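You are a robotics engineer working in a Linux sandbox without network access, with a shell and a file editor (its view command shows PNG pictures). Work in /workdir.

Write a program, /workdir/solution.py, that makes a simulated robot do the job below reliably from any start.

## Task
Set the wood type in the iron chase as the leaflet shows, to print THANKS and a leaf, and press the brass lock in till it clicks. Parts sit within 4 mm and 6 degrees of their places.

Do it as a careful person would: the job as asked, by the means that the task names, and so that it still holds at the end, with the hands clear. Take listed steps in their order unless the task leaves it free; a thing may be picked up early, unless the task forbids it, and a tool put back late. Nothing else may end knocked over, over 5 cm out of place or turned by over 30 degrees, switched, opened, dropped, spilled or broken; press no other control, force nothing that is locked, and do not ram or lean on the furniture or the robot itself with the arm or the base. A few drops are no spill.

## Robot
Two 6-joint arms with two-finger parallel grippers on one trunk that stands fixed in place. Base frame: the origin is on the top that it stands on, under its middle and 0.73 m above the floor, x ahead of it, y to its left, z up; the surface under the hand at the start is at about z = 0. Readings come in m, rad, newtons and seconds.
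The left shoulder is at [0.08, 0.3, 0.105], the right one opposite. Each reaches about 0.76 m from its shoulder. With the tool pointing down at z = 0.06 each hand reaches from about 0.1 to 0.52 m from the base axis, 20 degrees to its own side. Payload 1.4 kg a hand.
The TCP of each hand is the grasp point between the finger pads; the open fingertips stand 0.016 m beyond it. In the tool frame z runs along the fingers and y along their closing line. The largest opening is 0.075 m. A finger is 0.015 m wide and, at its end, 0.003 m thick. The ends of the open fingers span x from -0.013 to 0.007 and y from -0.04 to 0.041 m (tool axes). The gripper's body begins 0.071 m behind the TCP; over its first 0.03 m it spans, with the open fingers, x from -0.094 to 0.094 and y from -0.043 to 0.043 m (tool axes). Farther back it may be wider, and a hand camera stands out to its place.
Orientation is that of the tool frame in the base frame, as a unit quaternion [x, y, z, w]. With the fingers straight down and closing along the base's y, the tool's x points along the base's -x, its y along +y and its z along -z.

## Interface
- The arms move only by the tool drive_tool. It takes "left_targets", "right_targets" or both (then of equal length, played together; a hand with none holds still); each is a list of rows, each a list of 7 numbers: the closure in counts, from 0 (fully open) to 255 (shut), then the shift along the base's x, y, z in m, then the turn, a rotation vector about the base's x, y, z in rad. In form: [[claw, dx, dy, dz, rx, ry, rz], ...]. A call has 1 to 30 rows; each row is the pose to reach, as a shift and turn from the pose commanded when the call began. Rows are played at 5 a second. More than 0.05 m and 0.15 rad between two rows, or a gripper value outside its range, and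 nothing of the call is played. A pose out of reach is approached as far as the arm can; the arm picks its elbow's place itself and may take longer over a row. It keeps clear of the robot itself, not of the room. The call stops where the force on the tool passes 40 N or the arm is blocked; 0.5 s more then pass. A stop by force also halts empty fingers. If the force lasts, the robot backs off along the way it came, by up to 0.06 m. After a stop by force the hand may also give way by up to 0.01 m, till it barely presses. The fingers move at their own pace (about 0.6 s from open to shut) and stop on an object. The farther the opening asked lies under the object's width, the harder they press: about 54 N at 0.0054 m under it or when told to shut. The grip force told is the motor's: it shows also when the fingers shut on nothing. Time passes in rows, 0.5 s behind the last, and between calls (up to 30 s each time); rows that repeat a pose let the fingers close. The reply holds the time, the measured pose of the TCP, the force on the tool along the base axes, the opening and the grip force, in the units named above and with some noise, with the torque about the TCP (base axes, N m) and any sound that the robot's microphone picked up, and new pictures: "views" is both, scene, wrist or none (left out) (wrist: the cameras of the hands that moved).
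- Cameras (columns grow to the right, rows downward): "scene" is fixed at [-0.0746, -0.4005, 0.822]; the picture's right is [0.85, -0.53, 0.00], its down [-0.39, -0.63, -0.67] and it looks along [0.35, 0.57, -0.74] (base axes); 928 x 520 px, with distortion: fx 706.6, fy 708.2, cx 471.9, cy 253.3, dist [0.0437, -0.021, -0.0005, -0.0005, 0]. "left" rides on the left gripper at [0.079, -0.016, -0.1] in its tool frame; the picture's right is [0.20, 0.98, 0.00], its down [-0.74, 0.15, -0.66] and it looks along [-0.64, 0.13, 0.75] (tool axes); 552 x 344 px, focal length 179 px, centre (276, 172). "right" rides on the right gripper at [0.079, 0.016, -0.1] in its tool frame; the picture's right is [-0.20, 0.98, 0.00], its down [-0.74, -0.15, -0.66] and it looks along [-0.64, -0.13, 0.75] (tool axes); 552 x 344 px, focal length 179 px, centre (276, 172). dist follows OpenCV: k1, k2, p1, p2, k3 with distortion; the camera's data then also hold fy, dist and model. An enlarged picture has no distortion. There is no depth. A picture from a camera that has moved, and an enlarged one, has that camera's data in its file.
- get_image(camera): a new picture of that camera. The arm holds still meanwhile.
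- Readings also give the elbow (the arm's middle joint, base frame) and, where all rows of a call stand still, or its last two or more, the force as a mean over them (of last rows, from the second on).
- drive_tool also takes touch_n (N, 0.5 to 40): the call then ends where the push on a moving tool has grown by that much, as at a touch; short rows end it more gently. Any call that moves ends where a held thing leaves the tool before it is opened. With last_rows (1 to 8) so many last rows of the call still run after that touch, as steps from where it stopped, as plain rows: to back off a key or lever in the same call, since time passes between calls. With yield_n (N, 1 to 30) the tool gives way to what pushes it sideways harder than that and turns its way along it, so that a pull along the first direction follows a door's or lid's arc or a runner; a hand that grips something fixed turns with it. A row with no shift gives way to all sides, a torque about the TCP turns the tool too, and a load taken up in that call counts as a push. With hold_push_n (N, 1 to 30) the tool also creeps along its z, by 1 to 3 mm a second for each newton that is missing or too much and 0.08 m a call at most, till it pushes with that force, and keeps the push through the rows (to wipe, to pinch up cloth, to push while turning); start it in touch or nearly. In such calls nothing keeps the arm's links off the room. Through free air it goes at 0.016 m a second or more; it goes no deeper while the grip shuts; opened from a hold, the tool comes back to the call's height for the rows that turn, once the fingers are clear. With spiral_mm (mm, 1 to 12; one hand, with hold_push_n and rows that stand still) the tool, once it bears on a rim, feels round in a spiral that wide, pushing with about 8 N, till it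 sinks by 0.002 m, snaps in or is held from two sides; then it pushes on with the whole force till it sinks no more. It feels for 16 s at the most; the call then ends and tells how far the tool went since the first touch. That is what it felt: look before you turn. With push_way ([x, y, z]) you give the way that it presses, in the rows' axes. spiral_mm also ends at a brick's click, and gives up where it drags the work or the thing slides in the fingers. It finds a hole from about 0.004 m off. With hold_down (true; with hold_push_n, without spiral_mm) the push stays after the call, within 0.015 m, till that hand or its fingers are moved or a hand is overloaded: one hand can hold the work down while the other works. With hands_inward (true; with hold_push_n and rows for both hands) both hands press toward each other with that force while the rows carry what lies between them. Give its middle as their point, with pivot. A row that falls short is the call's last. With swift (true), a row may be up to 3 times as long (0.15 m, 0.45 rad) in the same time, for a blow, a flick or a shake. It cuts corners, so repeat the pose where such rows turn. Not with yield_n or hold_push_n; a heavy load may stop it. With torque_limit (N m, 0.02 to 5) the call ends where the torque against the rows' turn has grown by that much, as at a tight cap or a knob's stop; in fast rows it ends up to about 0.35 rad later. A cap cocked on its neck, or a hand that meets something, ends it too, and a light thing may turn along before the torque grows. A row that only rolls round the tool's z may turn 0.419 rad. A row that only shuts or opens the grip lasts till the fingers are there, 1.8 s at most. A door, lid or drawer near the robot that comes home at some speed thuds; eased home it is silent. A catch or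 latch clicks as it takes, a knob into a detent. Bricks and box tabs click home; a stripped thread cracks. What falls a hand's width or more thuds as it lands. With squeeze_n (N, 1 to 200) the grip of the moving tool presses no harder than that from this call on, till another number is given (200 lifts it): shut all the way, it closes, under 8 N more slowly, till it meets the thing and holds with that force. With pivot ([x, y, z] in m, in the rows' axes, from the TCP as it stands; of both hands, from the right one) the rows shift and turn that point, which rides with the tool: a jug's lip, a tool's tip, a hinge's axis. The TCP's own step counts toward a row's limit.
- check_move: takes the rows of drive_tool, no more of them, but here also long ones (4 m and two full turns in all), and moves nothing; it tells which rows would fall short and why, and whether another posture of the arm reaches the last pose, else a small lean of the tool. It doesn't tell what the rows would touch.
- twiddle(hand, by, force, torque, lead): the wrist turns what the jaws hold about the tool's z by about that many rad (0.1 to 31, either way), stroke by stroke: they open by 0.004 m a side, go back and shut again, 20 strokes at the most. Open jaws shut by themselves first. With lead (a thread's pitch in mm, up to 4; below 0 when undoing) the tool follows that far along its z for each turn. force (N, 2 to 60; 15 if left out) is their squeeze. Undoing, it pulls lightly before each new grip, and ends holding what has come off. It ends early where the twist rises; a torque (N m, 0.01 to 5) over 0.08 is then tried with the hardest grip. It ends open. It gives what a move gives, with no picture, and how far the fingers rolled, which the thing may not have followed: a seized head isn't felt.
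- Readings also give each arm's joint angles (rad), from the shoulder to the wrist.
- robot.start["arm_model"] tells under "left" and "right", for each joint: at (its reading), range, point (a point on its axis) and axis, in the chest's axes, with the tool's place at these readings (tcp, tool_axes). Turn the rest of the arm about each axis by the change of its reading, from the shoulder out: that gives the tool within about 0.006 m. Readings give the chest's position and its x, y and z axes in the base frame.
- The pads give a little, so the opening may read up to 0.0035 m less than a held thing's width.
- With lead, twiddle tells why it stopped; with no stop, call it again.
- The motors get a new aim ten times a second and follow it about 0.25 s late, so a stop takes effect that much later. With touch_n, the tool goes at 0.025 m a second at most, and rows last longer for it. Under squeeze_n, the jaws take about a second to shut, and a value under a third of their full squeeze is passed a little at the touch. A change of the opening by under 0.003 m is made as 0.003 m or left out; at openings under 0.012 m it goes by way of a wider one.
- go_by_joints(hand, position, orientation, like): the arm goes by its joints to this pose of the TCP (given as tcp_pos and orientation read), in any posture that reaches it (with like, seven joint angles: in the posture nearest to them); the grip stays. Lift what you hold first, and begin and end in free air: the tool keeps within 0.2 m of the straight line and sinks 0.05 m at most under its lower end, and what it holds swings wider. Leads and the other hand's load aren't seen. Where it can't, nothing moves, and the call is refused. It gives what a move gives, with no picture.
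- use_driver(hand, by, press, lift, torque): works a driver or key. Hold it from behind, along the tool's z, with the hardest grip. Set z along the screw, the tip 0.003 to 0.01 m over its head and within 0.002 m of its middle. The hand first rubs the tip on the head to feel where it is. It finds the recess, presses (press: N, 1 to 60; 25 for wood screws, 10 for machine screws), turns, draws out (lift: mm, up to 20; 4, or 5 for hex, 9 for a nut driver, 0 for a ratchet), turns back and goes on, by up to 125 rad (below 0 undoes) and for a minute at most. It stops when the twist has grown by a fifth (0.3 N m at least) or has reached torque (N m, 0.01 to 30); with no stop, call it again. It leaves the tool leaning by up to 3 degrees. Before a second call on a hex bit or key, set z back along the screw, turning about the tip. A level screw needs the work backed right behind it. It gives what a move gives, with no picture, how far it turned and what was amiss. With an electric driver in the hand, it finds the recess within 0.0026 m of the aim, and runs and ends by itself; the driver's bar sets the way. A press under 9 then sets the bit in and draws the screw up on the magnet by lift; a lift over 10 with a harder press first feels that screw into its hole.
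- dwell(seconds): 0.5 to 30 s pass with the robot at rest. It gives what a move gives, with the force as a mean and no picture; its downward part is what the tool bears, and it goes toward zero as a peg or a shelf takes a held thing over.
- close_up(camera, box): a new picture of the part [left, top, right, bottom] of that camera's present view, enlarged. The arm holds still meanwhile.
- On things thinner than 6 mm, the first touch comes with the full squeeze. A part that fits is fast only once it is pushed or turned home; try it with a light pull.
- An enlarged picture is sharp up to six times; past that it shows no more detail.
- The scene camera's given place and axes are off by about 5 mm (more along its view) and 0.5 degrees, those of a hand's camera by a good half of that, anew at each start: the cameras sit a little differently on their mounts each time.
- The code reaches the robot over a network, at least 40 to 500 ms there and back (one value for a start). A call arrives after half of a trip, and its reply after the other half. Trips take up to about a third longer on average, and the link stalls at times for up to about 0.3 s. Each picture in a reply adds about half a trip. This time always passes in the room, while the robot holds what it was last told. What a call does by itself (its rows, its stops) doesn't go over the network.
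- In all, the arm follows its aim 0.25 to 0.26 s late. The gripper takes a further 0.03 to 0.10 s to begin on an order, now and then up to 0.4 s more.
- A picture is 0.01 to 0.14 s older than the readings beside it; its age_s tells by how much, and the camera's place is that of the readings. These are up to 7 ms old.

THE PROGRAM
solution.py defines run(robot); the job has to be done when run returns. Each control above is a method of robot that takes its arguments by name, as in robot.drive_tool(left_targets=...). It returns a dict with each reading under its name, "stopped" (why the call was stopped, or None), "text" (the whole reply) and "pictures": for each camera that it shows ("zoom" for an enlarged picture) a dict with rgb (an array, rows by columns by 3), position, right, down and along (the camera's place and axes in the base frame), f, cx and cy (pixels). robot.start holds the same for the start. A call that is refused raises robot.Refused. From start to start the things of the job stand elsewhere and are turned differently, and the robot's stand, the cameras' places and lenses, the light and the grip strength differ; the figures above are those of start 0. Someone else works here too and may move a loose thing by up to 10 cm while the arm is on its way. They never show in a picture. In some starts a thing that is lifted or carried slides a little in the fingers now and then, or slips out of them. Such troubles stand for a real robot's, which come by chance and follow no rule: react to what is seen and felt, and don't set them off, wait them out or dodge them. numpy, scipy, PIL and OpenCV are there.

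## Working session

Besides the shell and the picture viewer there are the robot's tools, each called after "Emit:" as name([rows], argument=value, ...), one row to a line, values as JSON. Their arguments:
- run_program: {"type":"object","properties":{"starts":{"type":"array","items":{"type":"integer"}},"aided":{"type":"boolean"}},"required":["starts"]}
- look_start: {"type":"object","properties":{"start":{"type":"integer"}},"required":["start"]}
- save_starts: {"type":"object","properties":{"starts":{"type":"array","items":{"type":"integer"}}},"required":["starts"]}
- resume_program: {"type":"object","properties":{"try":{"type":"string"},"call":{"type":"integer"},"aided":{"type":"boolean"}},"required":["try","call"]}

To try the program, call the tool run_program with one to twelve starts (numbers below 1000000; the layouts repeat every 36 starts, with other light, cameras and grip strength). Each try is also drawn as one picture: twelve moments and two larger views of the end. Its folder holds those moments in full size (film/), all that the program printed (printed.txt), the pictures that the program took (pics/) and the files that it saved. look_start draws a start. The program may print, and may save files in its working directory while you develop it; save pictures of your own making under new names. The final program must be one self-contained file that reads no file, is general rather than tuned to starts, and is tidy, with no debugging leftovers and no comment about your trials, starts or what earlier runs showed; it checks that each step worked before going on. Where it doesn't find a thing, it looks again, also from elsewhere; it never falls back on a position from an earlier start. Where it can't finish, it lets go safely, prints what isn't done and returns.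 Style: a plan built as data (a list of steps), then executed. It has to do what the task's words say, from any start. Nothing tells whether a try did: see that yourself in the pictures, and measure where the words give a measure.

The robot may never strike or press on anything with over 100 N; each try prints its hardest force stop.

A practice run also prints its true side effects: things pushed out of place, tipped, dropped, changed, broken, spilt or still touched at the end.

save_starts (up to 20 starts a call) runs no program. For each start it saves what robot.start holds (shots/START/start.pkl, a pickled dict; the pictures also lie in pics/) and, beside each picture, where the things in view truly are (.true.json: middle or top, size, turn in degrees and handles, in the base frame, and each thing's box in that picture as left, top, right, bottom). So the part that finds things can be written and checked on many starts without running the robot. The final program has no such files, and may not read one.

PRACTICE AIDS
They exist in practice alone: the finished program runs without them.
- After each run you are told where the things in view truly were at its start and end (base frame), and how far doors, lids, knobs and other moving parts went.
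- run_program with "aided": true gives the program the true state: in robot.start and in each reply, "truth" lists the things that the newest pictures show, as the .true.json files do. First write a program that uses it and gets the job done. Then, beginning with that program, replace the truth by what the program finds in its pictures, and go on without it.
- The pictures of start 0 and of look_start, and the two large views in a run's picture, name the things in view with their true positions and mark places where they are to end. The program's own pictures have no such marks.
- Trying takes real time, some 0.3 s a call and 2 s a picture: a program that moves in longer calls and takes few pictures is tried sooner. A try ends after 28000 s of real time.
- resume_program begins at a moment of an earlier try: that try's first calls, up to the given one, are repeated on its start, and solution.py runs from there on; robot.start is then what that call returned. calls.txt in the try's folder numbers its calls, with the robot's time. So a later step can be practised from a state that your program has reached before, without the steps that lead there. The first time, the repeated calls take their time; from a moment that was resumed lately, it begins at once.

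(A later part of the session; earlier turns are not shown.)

```bash
cd /workdir; wc -l src/*.py dev/*.py; cut -c1-200 runs/011_start0/dbg.txt | head -300
```

```text
   303 src/p1.py
   401 src/p2.py
   292 src/p3.py
   211 src/p4.py
   464 src/p5.py
    43 dev/ba1.py
    43 dev/ba2.py
    43 dev/base.py
    12 dev/e1.py
    24 dev/e2.py
    14 dev/e3.py
    20 dev/e4.py
    20 dev/e5.py
    19 dev/e6.py
    20 dev/e7.py
    31 dev/fing.py
    22 dev/fing2.py
    94 dev/geo1.py
    64 dev/glyph0.py
    59 dev/glyph1.py
     5 dev/io_.py
    30 dev/pin1.py
    14 dev/plot.py
    28 dev/rect1.py
    23 dev/rect2.py
    35 dev/replay.py
    14 dev/t2.py
    15 dev/t3.py
    23 dev/t4.py
     9 dev/t5.py
    15 dev/t6.py
    21 dev/t7.py
    25 dev/t8.py
    24 dev/t_survey.py
    72 dev/wrap.py
  2552 total
[5] study scene reg True chase (347,118,0 -90d t0) leaflet (481,86,0 0d t0) walls [np.float64(0.486)] {'leaflet': 0.5, 1: 0.19}
[7] study left reg True chase (347,118,0 -90d t0) leaflet (481,86,0 0d t0) walls [np.float64(0.484)] {'leaflet': 0.5, 1: 0.22}
[8] register left ch:0.93/909 err [-0.2  0.7  0.2  2.4  1.6 -1.2] [15.7  7.6] cal True
[9] study left reg True chase (347,118,0 -90d t0) leaflet (481,86,0 0d t0) walls [np.float64(0.484)] {'leaflet': 0.5, 1: 0.22}
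[10]   id left {lock0.86 T0.65} lock:1.00/152 -> lock 0.93 (262,249,-4 42d t0) TRUE lock [255 238  11] -138d t0
[11]   id left {leaf0.78 A0.66} leaf:1.00/194 A:0.65/115 K:0.57/97 -> leaf 0.89 (296,370,-4 -1d t1) TRUE leaf [288 358  12] -1d t0
[12]   id left {H0.82 N0.73} H:1.00/148 N:0.76/142 -> H 0.91 (385,-95,-2 13d t0) TRUE h [ 376 -100   12] -167d t0
[13]   id left {N0.84 H0.80} N:1.00/204 H:0.99/166 K:0.71/121 -> N 0.92 (442,190,-2 67d t0) TRUE n [433 181  12] 67d t0
[14]   id left {S0.52 K0.49} S:1.00/88 K:0.49/67 N:0.16/26 -> S 0.76 (252,-37,-2 90d t0) TRUE s [245 -44  12] 90d t0
[15]   id left {K0.79 S0.51} K:1.00/190 -> K 0.90 (240,169,-3 44d t0) TRUE k [233 159  12] 44d t0
[16]   id left {A0.72 K0.43} A:1.00/152 -> A 0.86 (234,100,-3 36d t1) TRUE a [228  91  12] 36d t0
[17] study scene reg True chase (347,118,0 -90d t0) leaflet (481,86,0 0d t0) walls [np.float64(0.484)] {'leaflet': 0.5, 1: 0.22}
[18]   id scene {N0.10 K0.09} -> None at [ 496.0 -306.0] TRUE leaf pane [ 479 -228   10] 134d t0
[20] study left reg True chase (347,118,0 -90d t0) leaflet (481,86,0 0d t0) walls [np.float64(0.492)] {'leaflet': 0.5, 1: 0.35}
[21]   id left {T0.82 S0.63} T:1.00/138 -> T 0.91 (436,324,-3 128d t0) TRUE t [426 309  12] 128d t0
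[22]   id left {S0.15 N0.12} -> None at [352.0  32.0] TRUE iron chase [340 110  12] -90d t0
[22] ===== leaf
[22] plan leaf (295,365,0 -1d t0) left q0 p0 via None
[25]   id left {leaf0.79 A0.64} leaf:0.98/204 -> leaf 0.88 (292,374,-2 -1d t1) TRUE leaf [288 358  12] -1d t0
[27]   id left {leaf0.85 A0.65} leaf:0.95/190 -> leaf 0.90 (292,374,0 -1d t0) TRUE leaf [288 358  12] -1d t0
[32]   watch leaf:0.94/188 (291,373,49 -1d t1) held [-0.1  0.3 -0.0  1.0  0.3 24.0] lag [1.2 1.3 3.6]
[35]   watch ch:0.97/485 ch:0.92/324 inch [ -0.4  -0.0   0.2 -71.6   0.4  52.9] held [-0.1  0.3 -0.0  1.0  0.3 24.0] lag [0.0 0.0 0.0]
[37]   watch ch:0.95/315 inch [  0.0   0.1  -0.2 -70.9  -0.5  41.8] held [-0.1  0.3 -0.0  1.0  0.4 24.0] lag [ 1.0  0.8 -0.9]
[39]   watch ch:0.92/308 inch [  0.1  -0.0  -0.2 -70.5   0.2  34.9] held [-0.1  0.3 -0.0  1.0  0.4 24.0] lag [ 0.7  0.6 -1.8]
[41]   watch ch:0.95/309 inch [  0.1  -0.1  -0.2 -70.2   0.8  29.7] held [-0.1  0.3 -0.0  1.1  0.4 24.0] lag [ 0.5  1.4 -1.5]
[43]   watch ch:0.91/294 inch [  0.0  -0.1  -0.2 -70.5   0.3  27.7] held [-0.1  0.4 -0.0  1.1  0.4 24.0] lag [-0.0  0.9 -1.0]
[45]   watch ch:0.92/287 inch [ -0.2  -0.1  -0.2 -70.4   0.4  19.0] held [-0.1  0.4 -0.0  1.1  0.4 24.0] lag [-0.0  1.5 -2.0]
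[48]   watch ch:0.96/277 inch [ -0.1  -1.7  -0.5 -79.9   0.4  16.0] held [-0.1  0.4 -0.0  1.1  0.4 24.0] lag [-0.3  9.6 -1.3]
[51]   watch ch:0.94/272 inch [  0.1  -1.5  -0.4 -79.3   0.1  15.3] held [-0.1  0.4 -0.0  1.2  0.4 24.0] lag [ 1.1  2.3 -7.0]
[56]   check ch:0.96/640 ch:0.95/331 leaf:0.95/129 leaf [-0.8 -1.4 -0.3 -0.4  0.3  0.5]TRUE leaf [340 189  24] -90d t0
[56] ===== S
[56] plan S (252,-36,0 90d t0) left q2 p0 via None
[59]   id left {S0.83 N0.58} S:0.99/176 -> S 0.91 (253,-40,0 90d t1) TRUE s [245 -44  12] 90d t0
[61]   id left {S0.84 N0.60} S:0.99/167 -> S 0.91 (254,-39,1 90d t1) TRUE s [245 -44  12] 90d t0
[67]   watch S:0.95/157 (254,-39,54 90d t1) held [ 0.2 -0.4  0.0  0.7  0.3 24.6] lag [-0.8 -0.1  3.7]
[70]   watch ch:0.97/339 leaf:0.99/139 ch:0.98/187 leaf:0.96/108 inch [ -0.1  -0.4  -0.1 -45.1  -0.2  53.9] held [ 0.2 -0.4  0.0  0.7  0.3 24.6] lag [0.0 0.0 0.0]
[72]   watch ch:0.98/178 leaf:0.93/108 inch [  0.2  -0.2  -0.1 -46.6   1.4  43.6] held [ 0.2 -0.4  0.0  0.7  0.3 24.6] lag [-0.4  0.2 -2.3]
[74]   watch ch:0.95/155 leaf:0.94/103 inch [  0.1  -0.2   0.1 -47.1  -0.0  33.5] held [ 0.2 -0.4  0.0  0.7  0.3 24.6] lag [-0.3 -0.0 -1.9]
[76]   watch ch:0.98/158 leaf:0.93/102 inch [  0.2  -0.3  -0.0 -46.9   0.0  30.9] held [ 0.2 -0.4  0.0  0.7  0.3 24.6] lag [-0.0  0.3 -2.7]
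[78]   watch ch:0.98/136 leaf:0.94/101 inch [  0.2  -0.3   0.1 -47.5  -0.7  28.1] held [ 0.2 -0.4  0.0  0.7  0.3 24.6] lag [ 0.6 -0.4 -2.9]
[80]   watch ch:0.99/149 leaf:0.94/101 inch [  0.1  -0.3   0.1 -47.3  -0.3  27.0] held [ 0.2 -0.4  0.0  0.7  0.3 24.6] lag [ 0.9 -0.3 -2.9]
[82]   watch ch:0.87/123 leaf:0.92/77 S:0.80/47 inch [  0.2  -0.4   0.0 -47.3   0.5  18.6] held [ 0.2 -0.4  0.0  0.7  0.3 24.6] lag [ 0.3 -0.1 -3.5]
[85]   watch ch:0.96/162 leaf:0.88/64 inch [ -0.2  -2.1  -0.4 -54.6   0.5  15.3] held [ 0.2 -0.4  0.0  0.8  0.3 24.6] lag [-0.0  8.0 -2.3]
[88]   watch ch:0.96/155 leaf:0.90/66 inch [  0.1  -2.5  -0.2 -54.1   0.5  15.0] held [ 0.2 -0.4  0.0  0.8  0.3 24.6] lag [ 0.3  1.4 -7.0]
[93]   check ch:0.91/577 ch:0.95/351 leaf:0.95/80 S:1.00/105 leaf [-1.0  0.1  0.0 -0.8 -0.0  1.5] S [ 0.2 -2.1  0.9 -0.9 -0.5  1.5]TRUE s [341 165  24] 90d t0
[93] ===== K
[93] plan K (240,168,0 44d t0) left q0 p0 via None
[97]   id left {N0.13 K0.10} -> None at [240.1 167.9] TRUE lock [255 238  11] -138d t0
[97] PRINT K: the K is no longer at [0.2 0.2]
[100] study left reg True chase (347,118,0 -90d t0) leaflet (481,86,0 0d t0) walls [np.float64(0.492)] {'leaflet': 0.5, 1: 0.35}
[101]   id left {K0.81 T0.63} K:1.00/166 -> K 0.90 (203,240,-2 43d t0) TRUE k [198 232  12] 43d t0
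[101] plan K (203,239,0 43d t0) left q0 p0 via None
[103]   id left {K0.84 N0.65} K:1.00/174 -> K 0.92 (203,240,-0 43d t0) TRUE k [198 232  12] 43d t0
[106]   id left {K0.87 N0.66} K:1.00/164 -> K 0.93 (203,240,1 44d t0) TRUE k [198 232  12] 43d t0
[112]   watch K:1.00/167 (202,239,50 43d t0) held [ 0.2 -0.1  0.3  0.6  0.2 24.3] lag [2.1 0.5 1.8]
[116]   watch ch:0.98/297 S:0.99/109 ch:0.99/171 S:0.99/110 inch [ -0.1   0.0   0.2 -25.8  -0.3  54.1] held [ 0.2 -0.1  0.2  0.6  0.2 24.2] lag [0.0 0.0 0.0]
[118]   watch ch:1.00/161 S:1.00/104 inch [  0.2  -0.1   0.1 -25.3   0.3  43.2] held [ 0.2 -0.1  0.2  0.6  0.3 24.2] lag [-0.2  0.4 -2.1]
[120]   watch ch:1.00/148 S:1.00/116 inch [  0.1  -0.1   0.1 -25.3   0.5  33.6] held [ 0.2 -0.1  0.2  0.6  0.3 24.2] lag [-0.5  0.5 -1.7]
[122]   watch ch:1.00/140 S:1.00/101 inch [ -0.0  -0.2   0.1 -26.0  -0.3  30.1] held [ 0.2 -0.2  0.2  0.7  0.3 24.2] lag [ 0.0 -0.2 -1.8]
[124]   watch ch:0.98/127 S:1.00/70 inch [  0.1  -0.1   0.1 -25.3   0.2  17.5] held [ 0.2 -0.1  0.2  0.7  0.3 24.2] lag [-0.1  0.8 -1.3]
[127]   watch ch:0.98/131 S:1.00/57 inch [ -0.2  -1.2  -0.3 -34.9  -0.2  16.2] held [ 0.2 -0.1  0.2  0.7  0.3 24.2] lag [ 0.2  8.9 -0.5]
[130]   watch ch:0.97/127 S:1.00/49 inch [ -0.1  -1.6  -0.3 -32.8  -0.1  15.2] held [ 0.2 -0.1  0.2  0.7  0.3 24.2] lag [ 0.1  2.1 -7.0]
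[135]   check ch:0.99/513 ch:0.97/270 S:1.00/57 K:1.00/80 S [-0.4 -1.1 -0.0 -0.4 -0.7  1.2] K [-0.6 -1.1  0.5 -0.5 -0.2  0.6]TRUE k [340 144  24] -91d t0
[135] ===== N
[135] plan N (441,190,0 67d t0) left q2 p0 via None
[138]   id left {N0.79 H0.70} N:0.98/170 H:0.99/134 -> N 0.89 (441,192,-1 67d t0) TRUE n [433 181  12] 67d t0
[140]   id left {N0.84 H0.77} N:0.95/171 H:0.99/134 -> N 0.89 (440,192,-0 67d t1) TRUE n [433 181  12] 67d t0
[145]   watch N:0.97/196 (439,193,48 67d t1) held [-0.1  0.1  0.0 -1.0  0.3 24.4] lag [ 0.5 -1.6  4.9]
[149]   watch ch:1.00/252 K:0.99/107 ch:0.93/152 K:1.00/124 inch [-0.2  0.6  0.3 -3.7 -1.0 54.5] held [-0.1  0.1  0.0 -1.0  0.3 24.4] lag [0.0 0.0 0.0]
[151]   watch ch:0.93/147 K:0.99/138 inch [ 0.3  0.1  0.1 -2.8  0.4 42.0] held [-0.1  0.1  0.0 -1.0  0.3 24.4] lag [-0.1  0.1 -0.9]
[153]   watch ch:0.92/139 K:1.00/114 inch [ 0.6 -0.1  0.0 -2.5  0.8 35.2] held [-0.1  0.1  0.0 -1.0  0.3 24.4] lag [-0.7 -0.0 -2.2]
[155]   watch ch:0.92/134 K:0.99/115 inch [ 0.7 -0.3  0.0 -1.8  1.5 30.6] held [-0.0  0.1  0.0 -0.9  0.3 24.4] lag [-1.8  0.8 -2.7]
[157]   watch ch:0.91/123 K:0.99/92 inch [ 0.6 -0.2  0.0 -2.4  0.4 27.5] held [-0.1  0.1  0.0 -0.9  0.3 24.4] lag [-1.8  0.7 -2.3]
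[159]   watch ch:0.91/116 K:0.98/89 N:0.69/84 inch [ 0.6 -0.3  0.0 -2.8 -0.1 19.6] held [-0.0  0.1  0.0 -0.9  0.3 24.4] lag [-1.2  0.5 -3.9]
[162]   watch ch:0.98/114 K:0.98/59 inch [  0.7  -1.5  -0.3 -10.9  -0.0  15.8] held [-0.0  0.1  0.0 -0.9  0.3 24.4] lag [-1.7  8.6 -2.9]
[165]   watch ch:0.95/117 K:1.00/78 inch [ 1.0 -1.9 -0.4 -9.9  0.3 15.6] held [-0.0  0.1  0.0 -0.9  0.3 24.4] lag [-0.2  1.4 -8.2]
[170]   check ch:0.99/425 ch:0.91/224 K:1.00/72 N:0.95/105 K [-0.3 -0.3  0.4 -0.9 -0.2  0.7] N [-1.0 -1.5 -0.3 -0.1 -0.3 -0.6]TRUE n [340 121  24] 90d t0
[170] ===== A
[170] plan A (234,100,0 36d t0) left q0 p0 via None
[173]   id left {A0.80 T0.56} A:1.00/206 -> A 0.90 (234,97,-1 36d t0) TRUE a [228  91  12] 36d t0
[175]   id left {A0.86 T0.56} A:0.97/193 -> A 0.91 (233,97,0 36d t0) TRUE a [228  91  12] 36d t0
[180]   watch A:0.90/219 (231,99,50 36d t1) held [ 0.4  0.8  0.2 -0.7  0.4 25.9] lag [ 2.0 -1.1  1.4]
[184]   watch ch:1.00/208 N:0.97/89 ch:0.93/165 N:0.97/172 inch [-0.4 -0.3 -0.4 24.2 -0.9 54.4] held [ 0.4  0.8  0.2 -0.7  0.4 25.8] lag [0.0 0.0 0.0]
[186]   watch ch:0.95/161 N:0.98/171 inch [ 0.0 -0.0  0.2 22.4  1.2 42.4] held [ 0.4  0.8  0.2 -0.8  0.4 25.8] lag [-0.8 -0.2 -1.4]
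[188]   watch ch:1.00/240 N:0.97/172 inch [-0.0  0.0  0.2 22.0  0.7 34.4] held [ 0.4  0.8  0.2 -0.7  0.4 25.8] lag [-1.5 -0.5 -1.7]
[190]   watch ch:0.96/137 N:0.98/173 inch [ 0.0 -0.1  0.2 21.8  0.3 29.7] held [ 0.4  0.8  0.2 -0.7  0.4 25.8] lag [-1.3 -0.3 -1.6]
[192]   watch ch:0.98/120 N:1.00/126 inch [-0.0 -0.1  0.3 21.0 -0.4 18.0] held [ 0.4  0.8  0.2 -0.7  0.4 25.9] lag [-0.5 -0.9 -1.5]
[195]   watch ch:0.97/123 N:1.00/116 inch [-0.2 -1.5  0.0 14.4 -0.1 14.7] held [ 0.4  0.8  0.2 -0.7  0.4 25.9] lag [-1.2  7.5  0.4]
[198]   watch ch:0.98/126 N:1.00/140 inch [-0.2 -1.7  0.2 15.5  0.7 13.8] held [ 0.4  0.9  0.2 -0.7  0.4 25.9] lag [-0.7  1.3 -6.1]
[203]   check ch:0.99/359 ch:0.98/225 N:0.97/117 A:0.97/148 N [ 0.1 -0.9 -0.1  0.3 -0.5  0.3] A [-0.1 -2.2  0.2  0.1 -0.4  0.4]TRUE iron chase [340 110  12] -90d t0
[203] ===== H
[203] plan H (384,-93,0 13d t0) left q2 p15 via None
[206]   id left {H0.78 T0.33} H:1.00/197 -> H 0.89 (386,-95,3 13d t0) TRUE h [ 376 -100   12] -167d t0
[209]   id left {H0.79 T0.36} H:1.00/202 -> H 0.90 (385,-94,1 13d t0) TRUE h [ 376 -100   12] -167d t0
[216]   watch H:0.98/190 (385,-96,53 13d t1) held [ -0.3 -14.9  -0.2  -4.2   0.3  26.1] lag [1.7 0.5 1.1]
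[219]   watch ch:0.91/192 A:0.89/108 ch:0.97/152 A:1.00/133 inch [ 0.0  0.0 -0.0 47.4  1.4 52.6] held [ -0.3 -14.9  -0.2  -4.1   0.3  26.0] lag [0.0 0.0 0.0]
[221]   watch ch:1.00/128 A:0.96/172 inch [-0.1  0.1  0.0 45.4 -0.3 42.4] held [ -0.3 -14.9  -0.2  -4.1   0.3  26.0] lag [ 0.7 -1.0 -1.3]
[223]   watch ch:1.00/126 A:0.97/138 inch [ 0.2  0.0  0.0 45.9 -0.1 34.9] held [ -0.3 -14.9  -0.2  -4.1   0.3  26.0] lag [ 0.8 -0.9 -2.3]
[225]   watch ch:1.00/125 A:0.99/138 inch [ 0.1  0.1  0.1 45.4 -0.7 30.1] held [ -0.3 -14.9  -0.2  -4.1   0.3  26.0] lag [ 1.6 -1.4 -2.4]
[227]   watch ch:0.99/128 A:0.98/138 inch [ 0.4 -0.2  0.1 46.3  0.2 28.6] held [ -0.3 -14.9  -0.2  -4.1   0.3  26.0] lag [ 1.3 -0.7 -3.1]
[229]   watch ch:0.99/126 A:0.97/113 inch [ 0.4 -0.2 -0.0 46.5  0.4 19.5] held [ -0.3 -14.9  -0.2  -4.1   0.3  26.0] lag [ 1.1 -0.6 -4.6]
[232]   watch ch:1.00/168 A:0.99/82 inch [ 0.7 -1.3 -0.2 37.9  0.5 14.8] held [ -0.3 -14.9  -0.2  -4.1   0.3  26.0] lag [ 1.0  7.5 -2.9]
[235]   watch ch:0.98/146 A:0.87/78 inch [ 0.8 -1.8 -0.2 38.6  0.3 14.5] held [ -0.3 -14.9  -0.2  -4.1   0.3  26.0] lag [ 0.3  1.3 -6.7]
[240]   check ch:0.98/242 ch:0.96/205 A:1.00/79 H:0.99/138 A [-0.6 -0.4  0.1 -0.0 -0.5  0.9] H [-0.3 -0.1  0.5 -0.1 -0.5  0.3]TRUE h [340  72  24] -91d t0
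[240] ===== T
[240] plan T (433,324,0 128d t0) left q3 p0 via (375,293,0 0d t0)
[244]   id left {T0.79 lock0.51} T:1.00/156 -> T 0.90 (430,320,-3 128d t0) TRUE t [426 309  12] 128d t0
[246]   id left {T0.83 lock0.52} T:1.00/155 -> T 0.91 (430,319,-0 128d t0) TRUE t [426 309  12] 128d t0
[253]   watch T:0.94/144 (429,319,50 128d t0) held [ 0.2 -0.4  0.2 -0.5  0.3 23.6] lag [ 1.5 -0.3  0.3]
[255]   watch  (377,293,53 0d t1) held [ 0.3  0.1  0.3 -0.4  0.3 23.6] lag [0.0 0.0 0.0]
[260] plan T (376,293,0 -0d t0) left q0 p0 via None
[263]   id left {T0.81 lock0.47} T:1.00/154 -> T 0.90 (374,294,-1 -0d t1) TRUE t [370 284  12] 0d t0
[265]   id left {T0.86 lock0.50} T:1.00/149 -> T 0.93 (374,294,-0 0d t1) TRUE t [370 284  12] 0d t0
[270]   watch T:1.00/149 (372,294,48 -0d t1) held [-0.1 -1.4  0.0  0.4  0.2 25.4] lag [0.8 0.3 3.2]
[274]   watch ch:1.00/172 H:0.97/109 ch:1.00/154 H:1.00/140 inch [ 0.1 -0.8  0.6 64.8 -0.7 53.5] held [-0.0 -1.4  0.0  0.5  0.3 25.4] lag [0.0 0.0 0.0]
[276]   watch ch:0.98/170 H:0.99/157 inch [-0.1  0.2 -0.1 64.7  0.4 42.1] held [-0.0 -1.4  0.0  0.5  0.3 25.3] lag [-0.2 -0.3 -1.7]
[278]   watch ch:0.95/143 H:0.98/136 inch [-0.1  0.3 -0.2 65.0  0.2 34.0] held [-0.0 -1.4  0.0  0.5  0.3 25.3] lag [-0.5 -0.2 -1.7]
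[280]   watch ch:0.96/132 H:0.98/154 inch [ 0.0  0.3 -0.2 65.3  0.3 30.9] held [-0.0 -1.4  0.0  0.5  0.3 25.2] lag [-0.4  0.1 -2.5]
[282]   watch ch:0.96/156 H:0.99/139 inch [ 0.0  0.3 -0.2 65.1  0.1 28.1] held [-0.0 -1.4  0.0  0.5  0.3 25.2] lag [-0.5 -0.0 -2.6]
[284]   watch ch:1.00/117 H:1.00/99 inch [-0.1  0.4 -0.3 64.4 -0.6 16.8] held [-0.0 -1.4  0.0  0.5  0.3 25.2] lag [ 0.4 -0.5 -1.5]
[287]   watch ch:0.95/131 H:0.95/41 inch [ 0.1 -0.8 -0.5 59.0  0.0 14.8] held [-0.0 -1.4  0.0  0.5  0.3 25.2] lag [-0.7  7.6  0.5]
[290]   watch ch:0.96/134 H:1.00/74 inch [ 0.2 -0.8 -0.5 60.8  0.3 14.1] held [-0.0 -1.4  0.0  0.5  0.3 25.2] lag [-0.4  1.4 -6.1]
[295]   check ch:0.96/184 ch:0.86/177 H:1.00/90 T:0.97/59 H [ 0.1 -0.4 -0.1  0.9 -0.2 -0.6] T [-0.3  0.0  0.6  0.5 -0.2 -0.1]TRUE t [340  50  24] -91d t0
[295] ===== lock
[295] plan lock (262,246,0 42d t0) left q0 p0 via None
[300]   id left {lock0.89} lock:1.00/161 -> lock 0.95 (260,247,-2 42d t0) TRUE lock [255 238  11] -138d t0
[303]   id left {lock0.90} lock:1.00/152 -> lock 0.95 (259,246,0 42d t0) TRUE lock [255 238  11] -138d t0
[311]   watch lock:1.00/152 (258,245,50 42d t1) held [-0.2 -0.6  0.1  1.0  0.4 24.4] lag [ 1.4 -1.3  4.5]
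[315]   watch ch:0.96/155 T:0.98/124 ch:0.88/132 T:0.99/70 inch [-0.7 -0.7  0.3 83.5  1.1 51.7] held [-0.2 -0.6  0.1  1.0  0.4 24.4] lag [0.0 0.0 0.0]
[317]   watch ch:0.96/134 T:1.00/82 inch [-0.5  0.1 -0.1 84.3 -0.3 42.8] held [-0.2 -0.7  0.1  1.0  0.4 24.4] lag [ 0.5  0.5 -1.9]
[319]   watch ch:0.92/122 T:0.98/115 inch [-0.3  0.1 -0.1 84.5 -0.3 33.8] held [-0.2 -0.7  0.1  1.0  0.4 24.4] lag [ 0.6  0.9 -1.8]
[321]   watch ch:0.95/169 T:0.92/80 inch [-0.5  0.3 -0.1 83.4 -1.2 29.0] held [-0.2 -0.7  0.1  1.0  0.4 24.4] lag [ 1.7  0.1 -0.7]
[323]   watch ch:0.94/118 T:1.00/115 inch [-0.4  0.2 -0.1 84.0 -0.6 28.6] held [-0.2 -0.7  0.1  1.0  0.4 24.4] lag [ 1.9 -0.1 -1.4]
[325]   watch ch:0.93/111 T:0.96/46 inch [-0.4  0.3 -0.2 84.3 -0.2 19.0] held [-0.2 -0.7  0.1  1.0  0.4 24.4] lag [ 1.8  0.3 -2.4]
[327]   watch ch:0.98/106 T:0.98/45 inch [-0.3  0.3 -0.2 84.5 -0.1 15.3] held [-0.2 -0.6  0.1  0.9  0.4 24.3] lag [ 1.4  0.3 -9.4]
[332]   check ch:0.99/192 ch:0.95/176 T:0.97/36 lock:0.97/78 T [-0.0 -0.7  0.6  0.4 -0.1 -0.0] lock [-1.0 -0.2 -0.1  1.2 -0.0 -1.8]TRUE lock [340  27  25] 90d t0
[333] cpu 22 pics 144
```

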